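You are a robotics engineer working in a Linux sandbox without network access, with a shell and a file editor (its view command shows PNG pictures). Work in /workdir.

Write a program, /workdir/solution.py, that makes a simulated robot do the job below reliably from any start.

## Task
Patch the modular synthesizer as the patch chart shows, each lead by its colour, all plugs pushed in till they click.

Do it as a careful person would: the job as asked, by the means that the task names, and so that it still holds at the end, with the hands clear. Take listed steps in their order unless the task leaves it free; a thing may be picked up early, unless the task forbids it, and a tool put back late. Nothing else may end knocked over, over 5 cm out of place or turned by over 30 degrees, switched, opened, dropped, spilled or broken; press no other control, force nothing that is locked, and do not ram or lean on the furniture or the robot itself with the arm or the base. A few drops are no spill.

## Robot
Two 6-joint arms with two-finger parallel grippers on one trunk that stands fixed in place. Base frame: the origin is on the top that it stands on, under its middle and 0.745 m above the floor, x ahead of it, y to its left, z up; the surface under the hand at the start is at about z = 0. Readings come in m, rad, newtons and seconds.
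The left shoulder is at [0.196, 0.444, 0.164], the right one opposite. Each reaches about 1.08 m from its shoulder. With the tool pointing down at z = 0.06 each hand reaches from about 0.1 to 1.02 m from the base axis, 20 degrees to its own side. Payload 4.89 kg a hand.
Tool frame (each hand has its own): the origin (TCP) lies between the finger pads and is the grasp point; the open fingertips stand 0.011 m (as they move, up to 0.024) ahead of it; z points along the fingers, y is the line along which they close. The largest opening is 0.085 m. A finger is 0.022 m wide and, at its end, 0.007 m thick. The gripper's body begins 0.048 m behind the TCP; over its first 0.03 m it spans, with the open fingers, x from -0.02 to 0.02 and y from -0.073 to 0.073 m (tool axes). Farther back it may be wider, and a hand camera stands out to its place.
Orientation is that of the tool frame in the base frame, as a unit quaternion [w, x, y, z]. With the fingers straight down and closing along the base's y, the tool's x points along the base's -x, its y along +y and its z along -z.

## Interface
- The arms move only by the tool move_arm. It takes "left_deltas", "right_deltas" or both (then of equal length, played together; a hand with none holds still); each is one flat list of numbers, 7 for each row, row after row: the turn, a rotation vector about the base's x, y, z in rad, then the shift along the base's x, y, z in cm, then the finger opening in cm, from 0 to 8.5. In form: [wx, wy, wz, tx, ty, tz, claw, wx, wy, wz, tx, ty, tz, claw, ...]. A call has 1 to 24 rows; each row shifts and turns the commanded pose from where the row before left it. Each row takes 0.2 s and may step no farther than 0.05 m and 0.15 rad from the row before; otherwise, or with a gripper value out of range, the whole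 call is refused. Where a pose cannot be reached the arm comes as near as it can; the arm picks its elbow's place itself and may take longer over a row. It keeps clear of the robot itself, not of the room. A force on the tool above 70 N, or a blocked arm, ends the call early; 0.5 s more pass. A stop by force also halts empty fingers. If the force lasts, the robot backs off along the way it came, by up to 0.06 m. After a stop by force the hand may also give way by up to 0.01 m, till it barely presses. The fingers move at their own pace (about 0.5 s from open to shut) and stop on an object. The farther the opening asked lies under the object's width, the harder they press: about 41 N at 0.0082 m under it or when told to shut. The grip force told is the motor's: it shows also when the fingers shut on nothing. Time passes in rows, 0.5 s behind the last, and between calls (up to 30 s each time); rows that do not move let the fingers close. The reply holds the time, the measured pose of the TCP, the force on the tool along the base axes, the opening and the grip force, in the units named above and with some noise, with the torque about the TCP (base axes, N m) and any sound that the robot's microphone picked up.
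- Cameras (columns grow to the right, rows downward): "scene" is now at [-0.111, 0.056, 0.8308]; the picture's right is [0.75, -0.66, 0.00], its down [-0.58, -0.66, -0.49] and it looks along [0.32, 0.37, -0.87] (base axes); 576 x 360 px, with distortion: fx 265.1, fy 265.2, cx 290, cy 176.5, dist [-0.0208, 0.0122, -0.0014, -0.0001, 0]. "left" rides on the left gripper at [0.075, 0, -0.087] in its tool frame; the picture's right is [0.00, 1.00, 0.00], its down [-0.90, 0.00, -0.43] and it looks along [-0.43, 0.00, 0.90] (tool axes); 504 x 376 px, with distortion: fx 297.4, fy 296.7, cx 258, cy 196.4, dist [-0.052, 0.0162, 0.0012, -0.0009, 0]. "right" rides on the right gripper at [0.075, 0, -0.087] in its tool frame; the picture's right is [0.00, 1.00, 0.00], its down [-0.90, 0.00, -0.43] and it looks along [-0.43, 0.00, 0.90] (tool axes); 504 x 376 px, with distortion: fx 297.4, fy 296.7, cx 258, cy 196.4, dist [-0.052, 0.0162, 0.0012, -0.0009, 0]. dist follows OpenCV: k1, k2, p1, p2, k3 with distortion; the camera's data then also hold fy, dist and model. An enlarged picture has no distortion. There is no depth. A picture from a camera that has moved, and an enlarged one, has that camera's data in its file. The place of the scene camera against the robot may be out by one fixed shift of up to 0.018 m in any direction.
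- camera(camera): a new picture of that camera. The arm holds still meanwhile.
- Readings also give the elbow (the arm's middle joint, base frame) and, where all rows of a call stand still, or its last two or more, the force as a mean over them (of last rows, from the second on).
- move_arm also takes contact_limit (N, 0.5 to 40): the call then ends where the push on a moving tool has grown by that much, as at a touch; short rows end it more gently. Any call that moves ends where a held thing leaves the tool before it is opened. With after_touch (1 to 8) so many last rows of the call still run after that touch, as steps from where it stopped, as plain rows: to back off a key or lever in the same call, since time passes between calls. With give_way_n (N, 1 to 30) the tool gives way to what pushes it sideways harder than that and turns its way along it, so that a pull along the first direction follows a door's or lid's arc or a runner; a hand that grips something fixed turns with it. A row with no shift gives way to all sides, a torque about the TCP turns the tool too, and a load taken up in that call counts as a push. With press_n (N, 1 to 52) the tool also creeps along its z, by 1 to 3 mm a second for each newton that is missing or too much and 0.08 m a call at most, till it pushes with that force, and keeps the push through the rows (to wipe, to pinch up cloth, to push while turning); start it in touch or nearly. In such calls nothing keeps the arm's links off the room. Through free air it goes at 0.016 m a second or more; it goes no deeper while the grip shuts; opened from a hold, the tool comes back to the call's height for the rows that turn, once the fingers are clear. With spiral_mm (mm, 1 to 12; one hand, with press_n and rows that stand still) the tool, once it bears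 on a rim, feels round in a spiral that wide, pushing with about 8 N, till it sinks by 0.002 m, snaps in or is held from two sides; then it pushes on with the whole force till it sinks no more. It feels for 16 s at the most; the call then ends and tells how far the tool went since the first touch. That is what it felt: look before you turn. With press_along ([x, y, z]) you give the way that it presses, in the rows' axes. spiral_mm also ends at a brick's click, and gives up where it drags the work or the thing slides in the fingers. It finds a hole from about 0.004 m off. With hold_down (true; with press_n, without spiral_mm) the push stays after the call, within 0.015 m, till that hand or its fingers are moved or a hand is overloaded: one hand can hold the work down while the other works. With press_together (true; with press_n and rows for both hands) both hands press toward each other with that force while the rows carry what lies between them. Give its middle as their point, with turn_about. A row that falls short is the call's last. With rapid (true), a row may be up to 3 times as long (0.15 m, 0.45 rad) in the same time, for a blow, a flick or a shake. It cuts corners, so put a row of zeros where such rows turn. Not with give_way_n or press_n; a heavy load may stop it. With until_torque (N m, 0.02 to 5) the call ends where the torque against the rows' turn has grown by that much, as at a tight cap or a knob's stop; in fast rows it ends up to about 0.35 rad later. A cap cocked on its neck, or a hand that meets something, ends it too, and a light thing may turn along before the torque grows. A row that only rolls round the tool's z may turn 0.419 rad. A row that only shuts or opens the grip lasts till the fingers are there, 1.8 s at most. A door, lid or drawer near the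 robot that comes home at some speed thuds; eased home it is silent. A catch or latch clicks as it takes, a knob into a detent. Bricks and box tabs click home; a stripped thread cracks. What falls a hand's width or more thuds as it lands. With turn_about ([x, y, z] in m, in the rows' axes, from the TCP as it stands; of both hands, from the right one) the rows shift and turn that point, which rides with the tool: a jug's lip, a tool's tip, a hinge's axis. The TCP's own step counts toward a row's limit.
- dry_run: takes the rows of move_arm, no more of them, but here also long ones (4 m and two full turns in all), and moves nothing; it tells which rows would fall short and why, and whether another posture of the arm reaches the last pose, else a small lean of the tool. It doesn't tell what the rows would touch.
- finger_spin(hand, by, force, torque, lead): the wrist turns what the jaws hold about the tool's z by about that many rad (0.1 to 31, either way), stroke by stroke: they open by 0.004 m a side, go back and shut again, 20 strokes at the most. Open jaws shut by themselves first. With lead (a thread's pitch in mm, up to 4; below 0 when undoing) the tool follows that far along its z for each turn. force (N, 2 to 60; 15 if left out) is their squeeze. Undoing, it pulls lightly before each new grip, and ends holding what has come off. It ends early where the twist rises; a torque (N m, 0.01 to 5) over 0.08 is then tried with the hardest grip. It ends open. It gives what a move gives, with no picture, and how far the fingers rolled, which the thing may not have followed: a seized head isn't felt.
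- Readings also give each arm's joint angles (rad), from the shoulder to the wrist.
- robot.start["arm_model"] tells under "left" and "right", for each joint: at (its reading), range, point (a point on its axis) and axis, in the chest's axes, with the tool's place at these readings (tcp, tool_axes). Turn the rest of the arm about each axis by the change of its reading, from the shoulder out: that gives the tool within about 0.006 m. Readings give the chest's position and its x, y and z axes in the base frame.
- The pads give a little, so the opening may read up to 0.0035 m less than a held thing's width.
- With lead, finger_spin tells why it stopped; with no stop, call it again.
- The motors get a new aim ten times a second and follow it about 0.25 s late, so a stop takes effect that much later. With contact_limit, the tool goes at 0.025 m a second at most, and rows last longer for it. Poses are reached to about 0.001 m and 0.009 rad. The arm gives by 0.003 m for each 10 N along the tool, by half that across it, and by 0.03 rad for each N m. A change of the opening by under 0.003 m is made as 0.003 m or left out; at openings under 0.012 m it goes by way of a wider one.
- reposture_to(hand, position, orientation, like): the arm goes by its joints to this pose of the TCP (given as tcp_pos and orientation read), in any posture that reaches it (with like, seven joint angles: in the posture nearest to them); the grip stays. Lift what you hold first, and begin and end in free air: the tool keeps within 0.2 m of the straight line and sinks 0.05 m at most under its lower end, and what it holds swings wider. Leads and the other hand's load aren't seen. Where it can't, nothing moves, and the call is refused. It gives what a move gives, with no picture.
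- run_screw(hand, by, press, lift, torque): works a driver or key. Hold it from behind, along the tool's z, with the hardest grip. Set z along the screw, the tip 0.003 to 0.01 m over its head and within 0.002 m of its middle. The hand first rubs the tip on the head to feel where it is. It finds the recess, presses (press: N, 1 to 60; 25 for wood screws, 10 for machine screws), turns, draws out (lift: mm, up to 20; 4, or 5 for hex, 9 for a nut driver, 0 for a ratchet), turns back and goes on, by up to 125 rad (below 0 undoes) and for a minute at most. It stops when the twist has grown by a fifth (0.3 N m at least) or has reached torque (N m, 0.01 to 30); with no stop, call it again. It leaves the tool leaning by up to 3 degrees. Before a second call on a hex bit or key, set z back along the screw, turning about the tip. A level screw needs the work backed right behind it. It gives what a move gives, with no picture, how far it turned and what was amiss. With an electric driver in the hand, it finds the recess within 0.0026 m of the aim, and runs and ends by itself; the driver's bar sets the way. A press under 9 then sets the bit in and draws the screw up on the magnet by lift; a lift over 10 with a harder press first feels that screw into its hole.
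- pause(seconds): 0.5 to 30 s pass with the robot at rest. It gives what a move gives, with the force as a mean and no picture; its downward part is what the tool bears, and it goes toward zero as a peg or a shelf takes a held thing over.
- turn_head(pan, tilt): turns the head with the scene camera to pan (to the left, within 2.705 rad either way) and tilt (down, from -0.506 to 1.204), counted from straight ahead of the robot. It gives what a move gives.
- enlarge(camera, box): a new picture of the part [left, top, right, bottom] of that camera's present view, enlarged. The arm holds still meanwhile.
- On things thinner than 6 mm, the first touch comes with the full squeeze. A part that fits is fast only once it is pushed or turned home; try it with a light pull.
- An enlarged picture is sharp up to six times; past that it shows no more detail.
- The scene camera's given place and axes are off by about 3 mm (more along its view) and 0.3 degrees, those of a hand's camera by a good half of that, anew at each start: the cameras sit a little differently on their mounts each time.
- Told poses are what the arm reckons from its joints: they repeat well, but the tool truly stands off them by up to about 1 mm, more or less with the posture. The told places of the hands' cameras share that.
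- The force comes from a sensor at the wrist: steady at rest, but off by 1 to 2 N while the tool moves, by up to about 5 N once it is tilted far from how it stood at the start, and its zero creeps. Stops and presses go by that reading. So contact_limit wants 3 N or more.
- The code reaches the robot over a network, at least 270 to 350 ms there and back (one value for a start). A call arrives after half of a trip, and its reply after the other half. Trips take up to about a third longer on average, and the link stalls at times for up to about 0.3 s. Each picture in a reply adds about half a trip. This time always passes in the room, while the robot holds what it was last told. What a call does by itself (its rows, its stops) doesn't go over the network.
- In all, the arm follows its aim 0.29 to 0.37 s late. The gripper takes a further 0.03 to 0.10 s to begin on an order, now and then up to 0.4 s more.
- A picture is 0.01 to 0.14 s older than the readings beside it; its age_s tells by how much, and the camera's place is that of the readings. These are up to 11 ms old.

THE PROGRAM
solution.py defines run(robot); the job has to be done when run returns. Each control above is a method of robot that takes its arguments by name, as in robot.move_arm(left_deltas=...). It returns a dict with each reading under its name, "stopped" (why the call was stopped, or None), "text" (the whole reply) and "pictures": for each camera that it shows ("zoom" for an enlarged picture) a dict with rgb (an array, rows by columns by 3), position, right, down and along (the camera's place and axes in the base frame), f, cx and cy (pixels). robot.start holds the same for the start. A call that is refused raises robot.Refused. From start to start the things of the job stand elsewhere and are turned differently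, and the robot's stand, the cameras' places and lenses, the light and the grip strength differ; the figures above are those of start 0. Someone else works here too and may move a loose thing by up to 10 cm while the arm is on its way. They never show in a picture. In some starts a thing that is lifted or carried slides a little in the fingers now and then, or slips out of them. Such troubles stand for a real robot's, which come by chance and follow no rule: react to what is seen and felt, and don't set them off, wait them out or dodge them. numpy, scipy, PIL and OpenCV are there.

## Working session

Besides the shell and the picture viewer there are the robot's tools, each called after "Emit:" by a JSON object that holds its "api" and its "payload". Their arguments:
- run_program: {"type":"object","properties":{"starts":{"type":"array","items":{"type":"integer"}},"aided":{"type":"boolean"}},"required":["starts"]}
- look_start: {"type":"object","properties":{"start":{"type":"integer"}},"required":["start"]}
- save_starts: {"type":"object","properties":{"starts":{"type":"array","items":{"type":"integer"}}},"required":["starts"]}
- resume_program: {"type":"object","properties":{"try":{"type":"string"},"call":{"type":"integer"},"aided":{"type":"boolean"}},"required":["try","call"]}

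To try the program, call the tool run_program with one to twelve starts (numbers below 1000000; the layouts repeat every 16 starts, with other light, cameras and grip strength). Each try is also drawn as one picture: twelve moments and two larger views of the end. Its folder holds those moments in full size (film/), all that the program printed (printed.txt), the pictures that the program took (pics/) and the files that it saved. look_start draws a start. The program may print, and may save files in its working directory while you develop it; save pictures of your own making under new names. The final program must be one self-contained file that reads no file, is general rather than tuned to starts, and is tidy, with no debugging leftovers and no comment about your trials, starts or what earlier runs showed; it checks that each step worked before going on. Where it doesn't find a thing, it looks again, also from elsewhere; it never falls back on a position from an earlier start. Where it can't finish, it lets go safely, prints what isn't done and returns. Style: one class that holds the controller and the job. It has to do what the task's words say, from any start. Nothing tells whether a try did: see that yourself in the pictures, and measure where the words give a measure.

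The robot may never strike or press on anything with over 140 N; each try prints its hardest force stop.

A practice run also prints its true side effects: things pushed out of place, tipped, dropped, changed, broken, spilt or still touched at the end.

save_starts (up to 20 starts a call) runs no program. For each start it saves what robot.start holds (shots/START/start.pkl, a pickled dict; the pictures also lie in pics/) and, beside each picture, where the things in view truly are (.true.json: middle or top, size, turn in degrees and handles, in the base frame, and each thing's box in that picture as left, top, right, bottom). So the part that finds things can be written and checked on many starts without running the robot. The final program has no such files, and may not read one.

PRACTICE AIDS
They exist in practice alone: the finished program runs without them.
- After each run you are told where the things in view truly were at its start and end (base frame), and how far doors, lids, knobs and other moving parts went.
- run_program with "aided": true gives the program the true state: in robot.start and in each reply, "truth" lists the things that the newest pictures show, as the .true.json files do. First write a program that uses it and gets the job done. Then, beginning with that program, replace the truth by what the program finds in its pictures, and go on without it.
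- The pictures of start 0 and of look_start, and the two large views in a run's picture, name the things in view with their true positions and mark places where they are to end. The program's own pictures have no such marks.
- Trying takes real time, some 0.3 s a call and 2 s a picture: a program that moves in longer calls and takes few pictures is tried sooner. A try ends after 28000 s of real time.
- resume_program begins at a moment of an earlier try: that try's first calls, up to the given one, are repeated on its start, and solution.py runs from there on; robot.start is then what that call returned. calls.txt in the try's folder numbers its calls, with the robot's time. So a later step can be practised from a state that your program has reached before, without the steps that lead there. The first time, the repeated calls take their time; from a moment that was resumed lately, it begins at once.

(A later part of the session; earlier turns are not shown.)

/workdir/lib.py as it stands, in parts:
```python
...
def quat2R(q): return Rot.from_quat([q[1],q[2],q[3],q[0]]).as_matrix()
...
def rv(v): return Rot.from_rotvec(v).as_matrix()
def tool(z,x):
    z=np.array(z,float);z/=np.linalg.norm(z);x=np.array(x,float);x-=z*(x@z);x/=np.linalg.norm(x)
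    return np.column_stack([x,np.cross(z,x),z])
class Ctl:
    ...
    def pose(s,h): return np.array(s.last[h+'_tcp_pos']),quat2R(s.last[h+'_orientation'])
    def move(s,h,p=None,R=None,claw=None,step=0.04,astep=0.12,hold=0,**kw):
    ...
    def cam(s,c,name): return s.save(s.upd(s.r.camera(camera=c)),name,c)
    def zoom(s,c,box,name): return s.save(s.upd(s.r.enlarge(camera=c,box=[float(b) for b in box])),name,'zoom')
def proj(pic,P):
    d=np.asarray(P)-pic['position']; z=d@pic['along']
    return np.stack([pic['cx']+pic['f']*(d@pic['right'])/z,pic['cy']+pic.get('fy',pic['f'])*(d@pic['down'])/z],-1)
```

View /workdir/tmp/a.png

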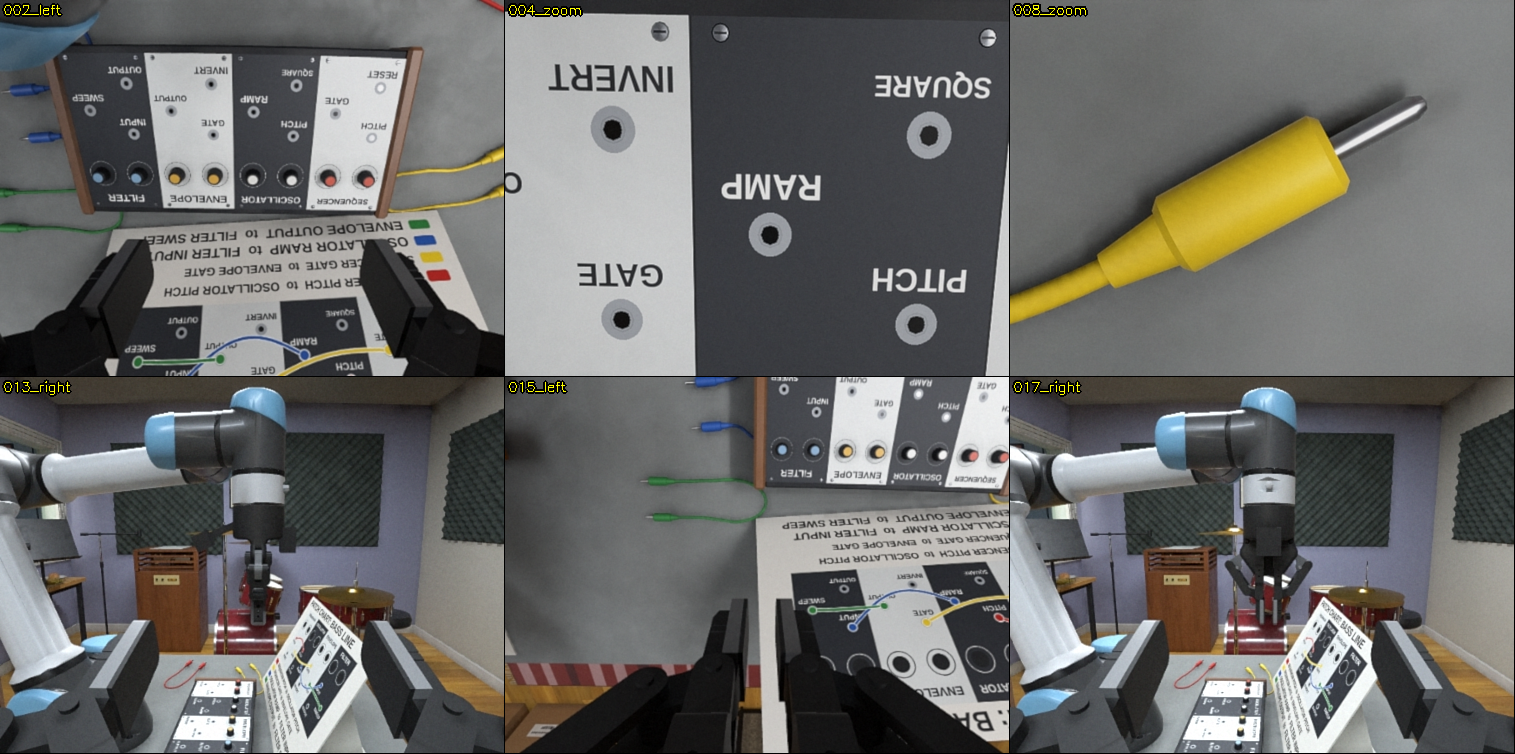

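```bash
cd /workdir; cat >> lib.py <<'E'
BASE={'left':np.array([0.06,0.42,0.1639]),'right':np.array([0.06,-0.42,0.1639])}
def ik(h,p,R,flip=1):
    m=np.array([1,-1.,1]) if h=='left' else np.ones(3)
    z=R[:,2]*m;x=R[:,0]*m;W=(np.asarray(p)-BASE[h])*m-0.242*z
    rho=np.hypot(W[0],W[1])
    if rho<0.135: return None
    q0=np.arctan2(W[1],W[0])-np.arcsin(0.134/rho)
    n=np.array([-np.sin(q0),np.cos(q0),0]);e=np.array([np.cos(q0),np.sin(q0),0])
    u=np.cross(z,n);s5=np.linalg.norm(u);u=u/s5*flip;q5=np.arctan2(s5*flip,z@n)
    V=W-0.1*u;r=V@e;hh=V[2]
    c=(r*r+hh*hh-0.425**2-0.392**2)/(2*0.425*0.392)
    if abs(c)>1: return None
    q3=np.arccos(c);q1=np.arctan2(r,hh)-np.arctan2(0.392*np.sin(q3),0.425+0.392*np.cos(q3))
    q4=q1+q3-np.arctan2(-u[2],u@e)
    q6=np.arctan2(x@np.cross(z,-u),-x@u)
    return np.array([q0,q1,0,q3,q4,q5,q6])
def truth(c,name): return [t for t in c.last['truth'] if t['name']==name]
E
python3 - <<'E'
from lib import *
d=pickle.load(open('shots/5/start.pkl','rb'))
for h in('left','right'): print(ik(h,d[h+'_tcp_pos'],quat2R(d[h+'_orientation'])),d[h+'_joint angles'])
print(ik('right',[0.381,-0.0797,0.421],quat2R([0.567,-0.423,-0.424,-0.565])))
E
cat > solution.py <<'E'
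import sys,os
sys.path.insert(0,'/workdir')
from lib import *
def zoomat(c,cam,P,half,name):
    p=c.cam(cam,'tmp'); u=proj(p,P); return c.zoom(cam,[u[0]-half,u[1]-half*.75,u[0]+half,u[1]+half*.75],name)
def run(robot):
    c=Ctl(robot)
    D=tool([0,0,-1],[-1,0,0])
    k=0
    for p,R in (([0.30,0.33,0.2],D),([0.30,0.48,0.2],D),([0.28,0.41,0.16],rv([0,0,1.0])@D),([0.28,0.41,0.16],rv([0,0,-1.0])@D)):
        c.move('left',p,R); P=c.cam('left',f'v{k}')
        for j,y in enumerate((0.33,0.48)):
            u=proj(P,[0.28,y,0.05]); c.zoom('left',[max(0,u[0]-130),max(0,u[1]-97),u[0]+130,u[1]+97],f'v{k}_{j}')
        k+=1
    c.move('left',[0.36,0.25,0.35],D,claw=1.2)
    c.move('right',[0.36,-0.08,0.36],tool([0,1,0.0],[0,0,1]))
    zoomat(c,'right',[0.36,0.25,0.42],110,'g0')
    c.move('left',R=tool([0,0,-1],[0,1,0]))
    zoomat(c,'right',[0.36,0.25,0.42],110,'g1')
    c.move('left',claw=3,hold=3)
    zoomat(c,'right',[0.36,0.25,0.42],110,'g2')
    c.move('left',R=D)
    # green plug, vertical pick
    t=truth(c,'green jack plug'); print(t)
    p=np.array([0.367,0.103,0.006]); a=np.radians(-4); ax=np.array([-np.sin(a)*-1,-np.cos(a),0]); print(ax)
    R=tool([0,0,-1],ax)
    c.move('left',[p[0],p[1],0.3],R)
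    c.move('left',[p[0],p[1],0.06]); c.cam('left','pre')
    o=c.move('left',[p[0],p[1],0.01],contact_limit=4); print(o['stopped'],c.pose('left')[0],o['left_contact_force'],o['left_finger_gap'])
    o=c.move('left',c.pose('left')[0]+[0,0,0.004]); print(c.pose('left')[0])
    o=c.move('left',claw=0); print(c.pose('left')[0],o['left_contact_force'],o['left_finger_gap'],o['left_gripper_force'])
    c.cam('left','held')
    c.move('left',[p[0],p[1]+0.05,0.1]); c.cam('scene','s1')
    c.move('left',[0.36,0.25,0.25]);
    c.move('left',[0.36,0.25,0.40],tool([0,0,-1],[-1,0,0]));c.cam('right','l1'); c.cam('left','held2')
    c.move('right',[0.36,-0.08,0.25],tool([0,1,0.0],[0,0,1]));c.cam('right','l2');c.cam('right','l3')
    c.move('left',[0.36,0.25,0.30],tool([0.5,0,-0.866],[-1,0,0]));c.cam('right','l4')
    c.move('left',[0.36,0.25,0.30],tool([0.9,0,-0.4],[-1,0,0]));c.cam('right','l5')
    print(c.last['truth'])
E
```

```text
[-1.2605  0.1084  0.      1.5906  1.699   1.5708 -1.2605] [-1.26, 0.108, 0.0, 1.592, 1.7, 1.571, -1.26]
[0.7218 0.1448 0.     1.5128 1.6591 1.5721 0.7218] [0.721, 0.145, 0.0, 1.513, 1.658, 1.571, 0.721]
[-0.0816  0.1707  0.      1.9426 -0.7486  0.298  -1.2784]
```

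Emit:
{"api": "run_program", "payload": {"starts": [1], "aided": true}}

```text
start 1: the program crashed; ended at 4 s after 4 calls; force stops 0; side effects: none; picture: runs/004_start1/film.png
truly, at the start (base frame, m): red synthesizer lead middle [0.137, 0.67, 0.003]; yellow synthesizer lead middle [0.366, 0.644, 0.003]; yellow jack plug middle [0.315, 0.719, 0.006], turned -150.0 degrees; yellow jack plug middle [0.36, 0.745, 0.006], turned -154.0 degrees; blue synthesizer lead middle [0.244, 0.241, 0.002]; blue jack plug middle [0.246, 0.179, 0.006], turned 5.0 degrees; blue jack plug middle [0.298, 0.182, 0.006], turned -176.0 degrees; green synthesizer lead middle [0.395, 0.196, 0.003]; green jack plug middle [0.367, 0.103, 0.006], turned -4.0 degrees; green jack plug middle [0.419, 0.102, 0.006], turned 180.0 degrees; patch chart middle [0.503, 0.457, 0.133], turned -86.0 degrees; modular synthesizer middle [0.288, 0.407, 0.034], turned -91.0 degrees; longest diffuser block middle [0.315, -0.125, 0.048], turned -90.0 degrees; long diffuser block middle [0.24, -0.125, 0.037], turned -90.0 degrees; medium diffuser block middle [0.39, -0.2, 0.026], turned -90.0 degrees; medium diffuser block middle [0.315, -0.2, 0.026], turned -90.0 degrees
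truly, at the end (base frame, m): red synthesizer lead middle [0.137, 0.67, 0.003]; yellow synthesizer lead middle [0.366, 0.644, 0.003]; yellow jack plug middle [0.315, 0.719, 0.006], turned -150.0 degrees; blue synthesizer lead middle [0.244, 0.241, 0.002]; blue jack plug middle [0.246, 0.179, 0.006], turned 5.0 degrees; blue jack plug middle [0.298, 0.182, 0.006], turned -176.0 degrees; green synthesizer lead middle [0.395, 0.196, 0.003]; green jack plug middle [0.367, 0.103, 0.006], turned -4.0 degrees; green jack plug middle [0.419, 0.102, 0.006], turned 180.0 degrees; modular synthesizer middle [0.288, 0.407, 0.034], turned -91.0 degrees; patch chart middle [0.503, 0.457, 0.133], turned -86.0 degrees; longest diffuser block middle [0.315, -0.125, 0.048], turned -90.0 degrees; long diffuser block middle [0.24, -0.125, 0.037], turned -90.0 degrees; medium diffuser block middle [0.39, -0.2, 0.026], turned -90.0 degrees; medium diffuser block middle [0.315, -0.2, 0.026], turned -90.0 degrees
Traceback (most recent call last):
  File "solution.py", line 13, in run
    u=proj(P,[0.28,y,0.05]); c.zoom('left',[max(0,u[0]-130),max(0,u[1]-97),u[0]+130,u[1]+97],f'v{k}_{j}')
                             ~~~~~~^^^^^^^^^^^^^^^^^^^^^^^^^^^^^^^^^^^^^^^^^^^^^^^^^^^^^^^^^^^^^^^^^^^^^^
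  File "/workdir/lib.py", line 32, in zoom
    def zoom(s,c,box,name): return s.save(s.upd(s.r.enlarge(camera=c,box=[float(b) for b in box])),name,'zoom')
                                                ~~~~~~~~~~~^^^^^^^^^^^^^^^^^^^^^^^^^^^^^^^^^^^^^^
Refused: 574.4602378173522 is not a number from 0 to 504
```

```bash
cd /workdir; sed -i "s/box=\[float(b) for b in box\]/box=[float(np.clip(b,0,m)) for b,m in zip(box,(504,376,504,376))]/" lib.py; sed -i "s/; print(t)//; s/    print(c.last\['truth'\])//" solution.py
```

```text
(no output)
```

Emit:
{"api": "run_program", "payload": {"starts": [1], "aided": true}}

```text
start 1: the program ran to its end; ended at 66 s after 47 calls; force stops 0; side effects: modlead green a is still touched; picture: runs/005_start1/film.png
truly, at the start (base frame, m): red synthesizer lead middle [0.137, 0.67, 0.003]; yellow synthesizer lead middle [0.366, 0.644, 0.003]; yellow jack plug middle [0.315, 0.719, 0.006], turned -150.0 degrees; yellow jack plug middle [0.36, 0.745, 0.006], turned -154.0 degrees; blue synthesizer lead middle [0.244, 0.241, 0.002]; blue jack plug middle [0.246, 0.179, 0.006], turned 5.0 degrees; blue jack plug middle [0.298, 0.182, 0.006], turned -176.0 degrees; green synthesizer lead middle [0.395, 0.196, 0.003]; green jack plug middle [0.367, 0.103, 0.006], turned -4.0 degrees; green jack plug middle [0.419, 0.102, 0.006], turned 180.0 degrees; patch chart middle [0.503, 0.457, 0.133], turned -86.0 degrees; modular synthesizer middle [0.288, 0.407, 0.034], turned -91.0 degrees; longest diffuser block middle [0.315, -0.125, 0.048], turned -90.0 degrees; long diffuser block middle [0.24, -0.125, 0.037], turned -90.0 degrees; medium diffuser block middle [0.39, -0.2, 0.026], turned -90.0 degrees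; medium diffuser block middle [0.315, -0.2, 0.026], turned -90.0 degrees
truly, at the end (base frame, m): red synthesizer lead middle [0.137, 0.67, 0.003]; red jack plug middle [0.144, 0.766, 0.006], turned 162.0 degrees; red jack plug middle [0.193, 0.749, 0.006], turned -19.0 degrees; yellow synthesizer lead middle [0.366, 0.644, 0.003]; yellow jack plug middle [0.315, 0.719, 0.006], turned -150.0 degrees; yellow jack plug middle [0.36, 0.745, 0.006], turned -154.0 degrees; blue synthesizer lead middle [0.244, 0.241, 0.002]; blue jack plug middle [0.246, 0.179, 0.006], turned 5.0 degrees; blue jack plug middle [0.298, 0.182, 0.006], turned -176.0 degrees; green synthesizer lead middle [0.439, 0.256, 0.216]; green jack plug middle [0.379, 0.25, 0.29], turned 178.0 degrees; green jack plug middle [0.443, 0.238, 0.056], turned -33.0 degrees; longest diffuser block middle [0.315, -0.125, 0.048], turned -90.0 degrees; long diffuser block middle [0.24, -0.125, 0.037], turned -90.0 degrees; medium diffuser block middle [0.39, -0.2, 0.026], turned -90.0 degrees; medium diffuser block middle [0.315, -0.2, 0.026], turned -90.0 degrees
[-0.0698 -0.9976  0.    ]
STOPPED stopped in row 2 (left hand): the force on the tool changed by as much as was asked; the commanded pose now lies on the row's line, as far along as the tool got
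stopped in row 2 (left hand): the force on the tool changed by as much as was asked; the commanded pose now lies on the row's line, as far along as the tool got [0.3679 0.1031 0.0244] [-0.4, 0.3, 1.3] 0.0296
[0.3672 0.1025 0.0283]
[0.3672 0.1025 0.0283] [-0.5, 0.3, -0.4] 0.012 31.2
```

```bash
cd /workdir; cat > pk.py <<'E'
import sys, numpy as np, cv2, pickle, os
# usage: pk.py out ncol scale dir names...
out,nc,sc,d=sys.argv[1],int(sys.argv[2]),float(sys.argv[3]),sys.argv[4]
ims=[]
for f in sys.argv[5:]:
    im=pickle.load(open(f'{d}/{f}.pkl','rb'))['rgb'][...,::-1]; h,w=im.shape[:2]; k=min(504/w,376/h)*sc
    im=cv2.resize(im,None,fx=k,fy=k,interpolation=cv2.INTER_AREA if k<1 else cv2.INTER_CUBIC)
    c=np.zeros((int(376*sc)+1,int(504*sc)+1,3),np.uint8); c[:im.shape[0],:im.shape[1]]=im
    cv2.putText(c,f,(3,14),0,0.45,(0,0,0),3);cv2.putText(c,f,(3,14),0,0.45,(0,255,255),1); ims.append(c)
while len(ims)%nc: ims.append(ims[0]*0)
cv2.imwrite(out,np.vstack([np.hstack(ims[i:i+nc]) for i in range(0,len(ims),nc)]))
E
python3 pk.py tmp/a.png 3 1 runs/005_start1 g0 g1 g2 pre held held2 l2 l4 l5; cat runs/005_start1/calls.txt | tail -32 | tr '\n' ';'
```

```text
16 17.1 s enlarge;17 20.0 s move_arm;18 24.6 s move_arm;19 25.0 s camera;20 25.4 s enlarge;21 29.4 s move_arm;22 29.8 s camera;23 30.3 s enlarge;24 32.4 s move_arm;25 32.8 s camera;26 33.3 s enlarge;27 37.2 s move_arm;28 40.7 s move_arm;29 43.1 s move_arm;30 43.4 s camera;31 46.4 s move_arm;32 47.6 s move_arm;33 49.0 s move_arm;34 49.3 s camera;35 51.0 s move_arm;36 51.4 s camera;37 53.5 s move_arm;38 57.1 s move_arm;39 57.4 s camera;40 58.0 s camera;41 59.7 s move_arm;42 60.0 s camera;43 60.6 s camera;44 62.7 s move_arm;45 63.1 s camera;46 65.4 s move_arm;47 65.7 s camera;
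```

View /workdir/tmp/a.png

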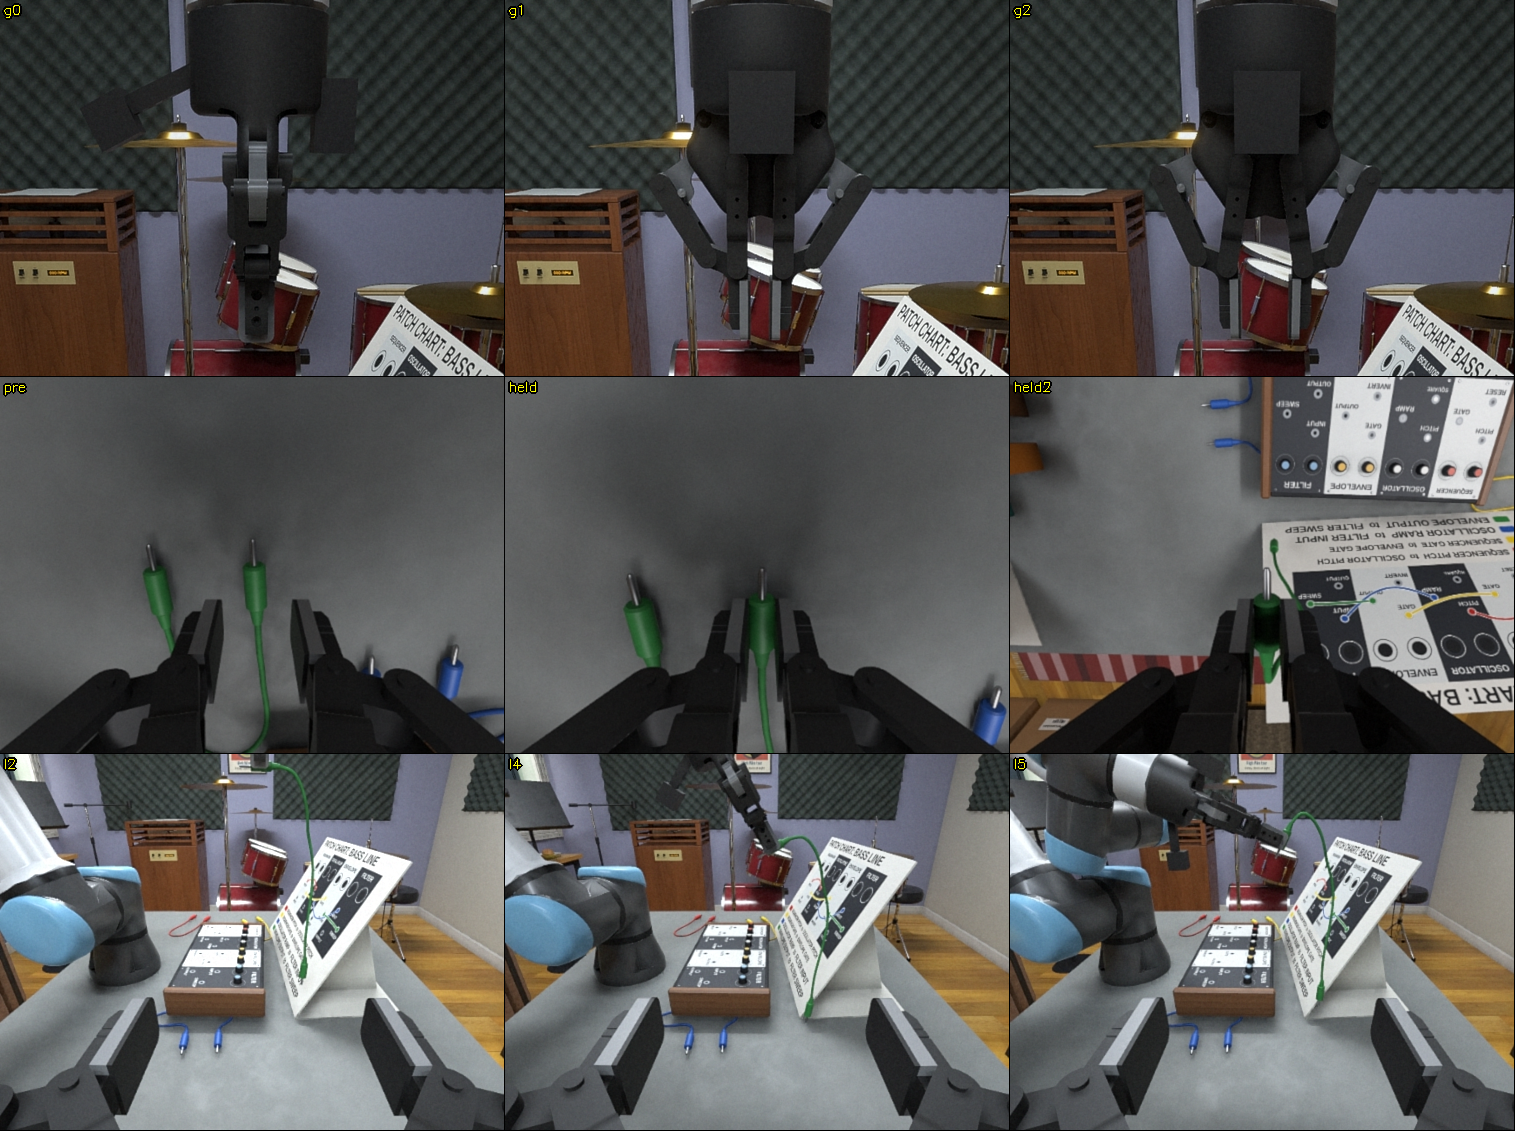

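```bash
cd /workdir; cat > tmp/ortho.py <<'E'
import sys; sys.path.insert(0,'/workdir')
from lib import *
def ortho(pic,x0,x1,y0,y1,z,res):
    xs=np.arange(x1,x0,-res);ys=np.arange(y1,y0,-res)
    P=np.stack(np.broadcast_arrays(xs[:,None],ys[None,:],z),-1)
    u=proj(pic,P).astype(np.float32)
    return cv2.remap(pic['rgb'],u[...,0],u[...,1],cv2.INTER_CUBIC)
L=lambda n:pickle.load(open(f'runs/005_start1/{n}.pkl','rb'))
names=[f'v{k}_{j}' for k in range(4) for j in range(2)]
pics=[L(n) for n in names]
# find jack centres: dark blobs surrounded by a ring
obs=[]
for n,p in zip(names,pics):
    o=ortho(p,0.19,0.39,0.22,0.6,0.052,0.00025)
    cv2.imwrite(f'tmp/o_{n}.png',o[...,::-1])
a=[cv2.imread(f'tmp/o_{n}.png') for n in ('v0_0','v1_1')]
im=np.where(a[0].sum(2,keepdims=True)>0,a[0],a[1]); im[:,:740]=a[1][:,:740]
cv2.imwrite('tmp/a.png',im)
E
python3 tmp/ortho.py
```

```text
(no output)
```

View /workdir/tmp/a.png

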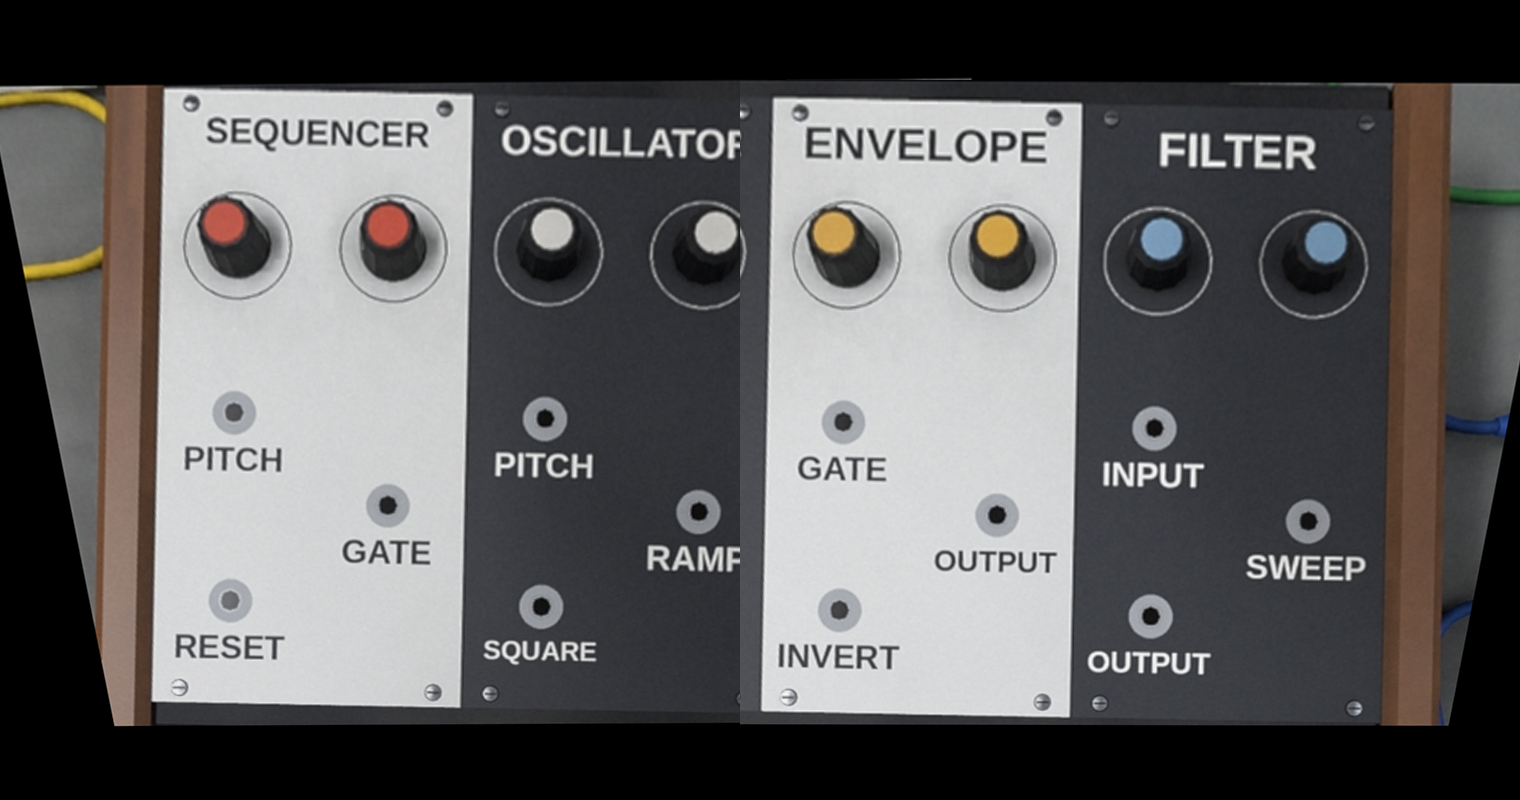

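```bash
cd /workdir; cat > tmp/tri.py <<'E'
import sys; sys.path.insert(0,'/workdir')
from lib import *
from scipy.optimize import least_squares
from scipy.ndimage import map_coordinates, gaussian_filter
L=lambda n:pickle.load(open(f'runs/005_start1/{n}.pkl','rb'))
names=[f'v{k}_{j}' for k in range(4) for j in range(2)]
pics=[L(n) for n in names]
px=[(234,412),(388,505),(230,600),(545,418),(698,511),(541,606),(843,422),(997,515),(839,610),(1154,428),(1308,521),(1150,616)]
J=np.array([[0.39-v*0.00025,0.6-u*0.00025,0.052] for u,v in px])
th=np.linspace(0,2*np.pi,48,endpoint=False);ring=np.stack([np.cos(th),np.sin(th),0*th],1)
def find(p,P):
    g=gaussian_filter(p['rgb'].mean(2),0.7);best=None
    for st in (0.0004,0.00005):
        o=np.arange(-9,10)*st;C=P+np.stack(np.broadcast_arrays(o[:,None],o[None],0),-1).reshape(-1,3)
        def s(r):
            u=proj(p,C[:,None]+r*ring); return map_coordinates(g,[u[...,1],u[...,0]],order=1,mode='nearest')
        sc=np.abs((s(0.0051)-s(0.0059)).mean(1))+np.abs((s(0.0019)-s(0.0027)).mean(1))
        P=C[sc.argmax()]
    return P,sc.max()
obs=[]
for i,p in enumerate(pics):
    H,W=p['rgb'].shape[:2]
    for j,P in enumerate(J):
        u=proj(p,P)
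        if not(20<u[0]<W-20 and 20<u[1]<H-20): continue
        Q,sc=find(p,P)
        if sc>35: obs.append((i,j,proj(p,Q)))
print(len(obs))
def res(x,w=1):
    X=x[6:].reshape(-1,3);r=[]
    for i,j,u in obs:
        p=dict(pics[i]);C=np.column_stack([p['right'],p['down'],p['along']]);p['position']=p['position']+C@x[:3];C=C@rv(x[3:6]);p['right'],p['down'],p['along']=C.T
        r+=list(proj(p,X[j])-u)
    return np.r_[r,w*x[:3]/0.002*0.3,w*x[3:6]/0.003*0.3]
s=least_squares(res,np.r_[np.zeros(6),J.ravel()],loss='soft_l1',x_scale=1e-3)
print(s.x[:6]*1e3,np.sqrt(np.mean(s.fun**2)));X=s.x[6:].reshape(-1,3)
a=X[0]-X[9];a[2]=0;a/=np.linalg.norm(a);b=np.array([a[1],-a[0],0])
print(np.degrees(np.arctan2(a[1],a[0])))
print(np.c_[(X-[0.288,0.407,0])@a,(X-[0.288,0.407,0])@b,X[:,2]]*1000)
E
python3 tmp/tri.py
```

```text
48
[ 0.064   1.272   0.797   0.7009  3.9053 -3.3135] 0.14358468187238219
89.18144213364462
[[134.0161  -3.29    57.2606]
 [ 96.1338 -25.2549  57.0344]
 [119.308  -52.5942 112.5324]
 [ 58.0457  -3.2617  56.6133]
 [ 20.0093 -25.3248  56.5817]
 [ 58.0911 -49.3269  56.6362]
 [-18.1476  -3.3062  56.5642]
 [-56.2151 -25.3565  56.3514]
 [-18.0903 -49.3957  56.5878]
 [-94.3767  -3.29    56.0322]
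 [-87.696  -54.4691 246.1863]
 [-94.4044 -49.3731  55.3222]]
```

```bash
cd /workdir; cat > kin.py <<'E'
from lib import *
UP=np.array([0,0,1.])
MIR={'left':np.array([1,-1.,1]),'right':np.ones(3)}
LO=np.array([-2.96,-1.65,0.04,-1.15,-2.96,-3.05]);HI=np.array([2.96,1.95,2.86,4.76,2.96,3.05])
def dot(a,b): return (a*b).sum(-1)
def IK(h,p,R,flip=1):
    m=MIR[h]; z=R[...,2]*m;x=R[...,0]*m;W=(p-BASE[h])*m-0.242*z
    with np.errstate(invalid='ignore',divide='ignore'):
        q0=np.arctan2(W[...,1],W[...,0])-np.arcsin(0.134/np.hypot(W[...,0],W[...,1]))
        q0=(q0+np.pi)%(2*np.pi)-np.pi
        e=np.stack([np.cos(q0),np.sin(q0),0*q0],-1);n=np.cross(UP,e)
        u=np.cross(z,n);s5=np.linalg.norm(u,axis=-1)*flip;u=u/s5[...,None];q5=np.arctan2(s5,dot(z,n))
        V=W-0.1*u;r=dot(V,e);hh=V[...,2]
        q3=np.arccos((r*r+hh*hh-0.425**2-0.392**2)/(2*0.425*0.392))
        q1=np.arctan2(r,hh)-np.arctan2(0.392*np.sin(q3),0.425+0.392*np.cos(q3))
        q4=(q1+q3-np.arctan2(-u[...,2],dot(u,e))+1.35)%(2*np.pi)-1.35
        q6=np.arctan2(dot(x,np.cross(z,-u)),-dot(x,u))
    return np.stack([q0,q1,q3,q4,q5,q6],-1)
def FK(h,q):
    q0,q1,q3,q4,q5,q6=[q[...,i,None] for i in range(6)]
    e=np.concatenate([np.cos(q0),np.sin(q0),0*q0],-1);n=np.cross(UP,e)
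    up=e*np.sin(q1)+UP*np.cos(q1);fo=e*np.sin(q1+q3)+UP*np.cos(q1+q3)
    u=e*np.cos(q1+q3-q4)-UP*np.sin(q1+q3-q4)
    z=np.cos(q5)*n-np.sin(q5)*np.cross(u,n);x=-u*np.cos(q6)+np.cross(z,-u)*np.sin(q6)
    m=MIR[h];n,up,fo,u,z,x=[v*m for v in (n,up,fo,u,z,x)]
    B=BASE[h]+0*n;E=B+0.425*up;V=E+0.392*fo;W=V+0.134*n+0.1*u
    R=np.stack([x,np.cross(z,x),z],-1)
    caps=[(B-0.14*UP,B+0.01*UP,0.07,3),(B+0.04*n,B+0.158*n,0.06,3),(B+0.138*n+0.07*up,E+0.138*n,0.05,7),(E+0.027*n,E+0.147*n,0.058,3),
          (E+0.007*n,V+0.007*n,0.04,9),(V-0.015*n,V+0.127*n,0.04,4),(V+0.134*n-0.012*u,W,0.04,4),(W-0.02*z,W+0.11*z,0.04,5)]
    C=np.stack([a+(b-a)*t for a,b,r,k in caps for t in np.linspace(0,1,k)],-2)
    rad=np.array([r for a,b,r,k in caps for t in range(k)]); link=np.array([i for i,(a,b,r,k) in enumerate(caps) for t in range(k)])
    return W+0.242*z,R,C,rad,link
def hand_spheres(gap):
    g=gap/2;S=[]
    for s in (-1,1):
        for x in(-0.007,0.007):
            for z in (0.020,0.012,0.004,-0.004): S.append((x,s*(g+0.0035),z,0.0045))
        for x in(-0.005,0.005):
            S+=[(x,s*(g+0.007),-0.016,0.009),(x,s*(g+0.023),-0.026,0.009),(x*1.6,s*(0.6*g+0.036),-0.043,0.011),(x*1.6,s*(0.35*g+0.048),-0.063,0.012),(x*1.6,s*(0.7*g+0.009),-0.037,0.011)]
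        S+=[(0,s*0.018,-0.068,0.02),(0,s*0.025,-0.088,0.02),(-0.042,s*0.008,-0.09,0.016),(-0.042,s*0.008,-0.108,0.016)]
    S+=[(0,0,-0.125,0.04),(0.08,0,-0.096,0.021),(0.055,0,-0.113,0.012)]
    return np.array(S)
def body(h,p,R,gap,flip=1):
    q=IK(h,p,R,flip);_,_,C,rad,link=FK(h,q);S=hand_spheres(gap)
    G=p[...,None,:]+np.einsum('...ij,kj->...ki',R,S[:,:3])
    return q,np.concatenate([C,G],-2),np.r_[rad,S[:,3]],np.r_[link,np.full(len(S),8)]
def pair(C1,r1,C2,r2): return (np.linalg.norm(C1[...,:,None,:]-C2[...,None,:,:],axis=-1)-r1[:,None]-r2[None]).min((-1,-2))
def selfclear(C,r,l):
    a=pair(C[...,l<=2,:],r[l<=2],C[...,l>=5,:],r[l>=5]); b=pair(C[...,l==4,:],r[l==4],C[...,l>=7,:],r[l>=7]); return np.minimum(a,b)
def box(P,lo,hi):
    d=np.maximum(lo-P,P-hi); return np.linalg.norm(np.maximum(d,0),axis=-1)+np.minimum(d.max(-1),0)
def room(C,r,l,syn,cha):
    C=C[...,l>1,:];r=r[l>1]
    def loc(f): return (C-[f[0],f[1],0])@rv([0,0,f[2]])
    d=np.minimum(C[...,2],box(loc(syn),np.array([-.085,-.166,-1]),np.array([.085,.166,.056])))
    d=np.minimum(d,box(loc(syn),np.array([.028,-.145,-1]),np.array([.048,.145,.068])))
    c=loc(cha);d=np.minimum(d,np.maximum(box(c,np.array([-.097,-.21,-1]),np.array([.097,.21,.265])),-(c[...,0]+.097)*0.82+c[...,2]*0.57))
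    d=np.minimum(d,box(C,np.array([.1,-.7,-1]),np.array([.7,-.1,.1])))
    return (d-r).min(-1)
E
cat > tmp/vise.py <<'E'
import sys; sys.path.insert(0,'/workdir')
from kin import *
rng=np.random.default_rng(0)
q=np.array([-0.768,-0.562,1.995,1.435,1.571,-0.77]);p,R,*_=FK('left',q);print(p,IK('left',p,R))
for name,syn,cha,jack in (('red',(0.266,0.486,0),(0.481,0.549,0.07),(0.263,0.619)),('red2',(0.315,0.431,0),(0.544,0.455,0.03),(0.312,0.564)),('blue',(0.265,0.416,-0.1),(0.521,0.384,0.2),(0.252,0.32)),('yel',(0.265,0.416,-0.1),(0.521,0.384,0.2),(0.25,0.51))):
  N=30000
  az=rng.uniform(-np.pi,np.pi,N);el=rng.uniform(-1.2,0.8,N);ro=rng.uniform(-1.6,1.6,N)
  a=np.stack([np.cos(az)*np.cos(el),np.sin(az)*np.cos(el),np.sin(el)],1)
  b=np.stack([-np.sin(az),np.cos(az),0*az],1);c=np.cross(b,a);c=c*np.sign(-c[:,2:]);c=c*np.cos(ro)[:,None]+b*np.sin(ro)[:,None]
  P=np.array([*jack,0.092])+rng.uniform([-.15,-.2,0.05],[.15,.2,.2],(N,3))
  top=np.array([*jack,0.12]);ok=np.linalg.norm(P-0.064*a-top,axis=1)<0.19
  for flip in (1,-1):
    i=np.where(ok)[0]
    zr=-a[i];best=np.full(len(i),-1.)
    sc=np.full(len(i),1.)
    Rr=np.stack([np.cross(c[i],zr),c[i],zr],-1); Rr*=np.where(Rr[:,2,0]>0,1,-1)[:,None,None]**np.array([1,1,0])
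    qr,Cr,rr,lr=body('right',P[i]+0.028*a[i],Rr,0.02,flip)
    sc=np.minimum(room(Cr,rr,lr,syn,cha),selfclear(Cr,rr,lr)+0.02);sc=np.minimum(sc,0.15*np.minimum(qr-LO,HI-qr).min(1));sc=np.minimum(sc,0.15*(np.abs(np.sin(qr[:,4]))-0.2))
    k=sc>0.02;i=i[k];sc=sc[k];Cr=Cr[k];qr=qr[k]
    for g in np.radians([25,57,90]):
        z=a[i]*np.cos(g)+c[i]*np.sin(g);x=a[i]*np.sin(g)-c[i]*np.cos(g);R=np.stack([x,np.cross(z,x),z],-1)
        ql,C,r,l=body('left',P[i]-0.012*a[i]-0.016*z,R,0.02)
        s=np.minimum(room(C,r,l,syn,cha),selfclear(C,r,l)+0.02);s=np.minimum(s,0.15*np.minimum(ql-LO,HI-ql).min(1));s=np.minimum(s,0.15*(np.abs(np.sin(ql[:,4]))-0.2))
        s=np.minimum(s,pair(C[:,l<8],r[l<8],Cr,rr))
        sc=np.minimum(sc,s);k=sc>0.02;i=i[k];sc=sc[k];Cr=Cr[k];qr=qr[k];ql=ql[k]
    print(name,flip,len(i))
    for j in np.argsort(-sc)[:3]: print('  ',round(sc[j],3),P[i[j]].round(2),np.degrees([az[i[j]],el[i[j]],ro[i[j]]]).round(),qr[j].round(1),ql[j].round(1))
E
time python3 tmp/vise.py
```

```text
[0.3417 0.5059 0.3356] [-0.768 -0.562  1.995  1.435  1.571 -0.77 ]
red 1 85
   0.069 [0.4  0.48 0.26] [-67.  34.  -7.] [0.9 0.9 0.8 2.3 0.7 0.9] [-1.  -0.3  2.   1.3  1.2  0.9]
   0.063 [0.41 0.57 0.25] [-93.  17.   9.] [ 1.   1.1  0.8  3.1  1.1 -1.9] [-1.  -0.3  2.   1.6  1.3  0.5]
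   0.06 [0.35 0.5  0.24] [-84.   8.   3.] [ 0.9  1.   1.1  3.5  0.8 -1.7] [-0.9 -0.6  2.2  1.6  1.4  0.8]
red -1 39
   0.06 [0.35 0.5  0.24] [-84.   8.   3.] [ 0.9  0.9  0.7 -0.1 -0.8  1.4] [-0.9 -0.6  2.2  1.6  1.4  0.8]
   0.059 [0.37 0.59 0.26] [-92. -10.   9.] [ 1.   1.1  0.6  0.3 -1.1  1.5] [-0.9 -0.6  2.2  1.9  1.5  0.6]
   0.054 [0.32 0.54 0.28] [-69. -11. -70.] [ 0.9  1.   0.7  0.5 -0.6 -0.1] [-0.7  0.2  1.6  0.7  1.9  1.7]
red2 1 192
   0.074 [0.37 0.45 0.24] [-58.  41. -10.] [0.9 0.8 0.9 2.1 0.8 0.6] [-1.1 -0.4  2.2  1.2  1.1  0.8]
   0.074 [0.35 0.37 0.25] [-86.  21.  -1.] [0.8 0.6 1.6 3.3 0.8 1.2] [-0.6 -0.6  2.2  1.4  1.3  1. ]
   0.072 [0.35 0.43 0.22] [-76.  34.   7.] [ 0.9  0.7  1.3  2.8  0.8 -2.3] [-1.1 -0.6  2.3  1.3  1.1  0.6]
red2 -1 161
   0.083 [0.4  0.52 0.26] [-87. -13. -47.] [ 0.9  1.   0.9  0.6 -0.9 -0.6] [-0.4  0.1  1.6  1.   2.   1.5]
   0.082 [0.38 0.49 0.28] [-87.  -6.   1.] [ 0.9  0.8  1.   0.4 -0.8  1.6] [-0.6 -0.5  2.1  1.7  1.7  1. ]
   0.078 [0.39 0.43 0.2 ] [-89.   2. -36.] [ 0.8  0.8  1.2  0.4 -0.8 -1. ] [-0.3  0.   1.9  1.3  1.7  1.3]
blue 1 319
   0.084 [0.24 0.15 0.29] [-120.   35.  -16.] [ 1.  -0.   2.2  3.1  1.6  1.8] [ 0.1 -0.3  2.   1.1  1.2  1. ]
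   0.084 [0.3  0.22 0.27] [-117.   32.   16.] [ 1.   0.2  2.1  3.3  1.5 -1.9] [-0.4 -0.7  2.3  1.3  1.   0.7]
   0.084 [0.23 0.15 0.28] [-127.   37.   -0.] [ 1.1 -0.   2.2  3.1  1.7  1.7] [ 0.  -0.5  2.1  1.2  1.1  0.8]
blue -1 511
   0.084 [0.24 0.15 0.29] [-120.   35.  -16.] [ 1.   0.1  1.7 -0.5 -1.6 -1.3] [ 0.1 -0.3  2.   1.1  1.2  1. ]
   0.084 [0.29 0.2  0.26] [-123.   -8.  -13.] [ 1.   0.2  2.1  0.8 -1.6 -1.3] [ 0.4 -0.3  2.   1.4  1.7  1.5]
   0.084 [0.21 0.17 0.26] [-122.    3.  -72.] [ 1.2  0.   2.1  0.5 -1.7 -0.3] [0.5 0.3 1.7 0.7 1.6 1.5]
yel 1 129
   0.072 [0.33 0.35 0.26] [-99.  12.  19.] [ 0.9  0.6  1.8  3.7  1.1 -2. ] [-0.7 -0.9  2.3  1.4  1.2  0.7]
   0.068 [0.35 0.37 0.25] [-101.    6.   23.] [ 0.9  0.8  1.6  3.9  1.1 -2. ] [-0.8 -0.9  2.4  1.6  1.2  0.7]
   0.068 [0.4  0.4  0.24] [-85.  28.  26.] [ 0.8  0.7  1.4  3.   0.9 -2.5] [-1.  -0.8  2.4  1.5  0.9  0.7]
yel -1 129
   0.079 [0.36 0.47 0.25] [-85.   8.  14.] [ 0.9  0.9  0.8 -0.1 -0.8  1.2] [-0.9 -0.7  2.3  1.6  1.3  0.8]
   0.079 [0.38 0.34 0.2 ] [-93.  -4.   7.] [ 0.8  0.6  1.6  0.7 -0.9  1.5] [-0.2 -0.5  2.3  1.9  1.6  1.3]
   0.072 [0.33 0.35 0.26] [-99.  12.  19.] [ 0.9  0.5  1.4  0.1 -1.1  1.1] [-0.7 -0.9  2.3  1.4  1.2  0.7]
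real	0m13.206s
user	0m10.382s
sys	0m2.933s
```

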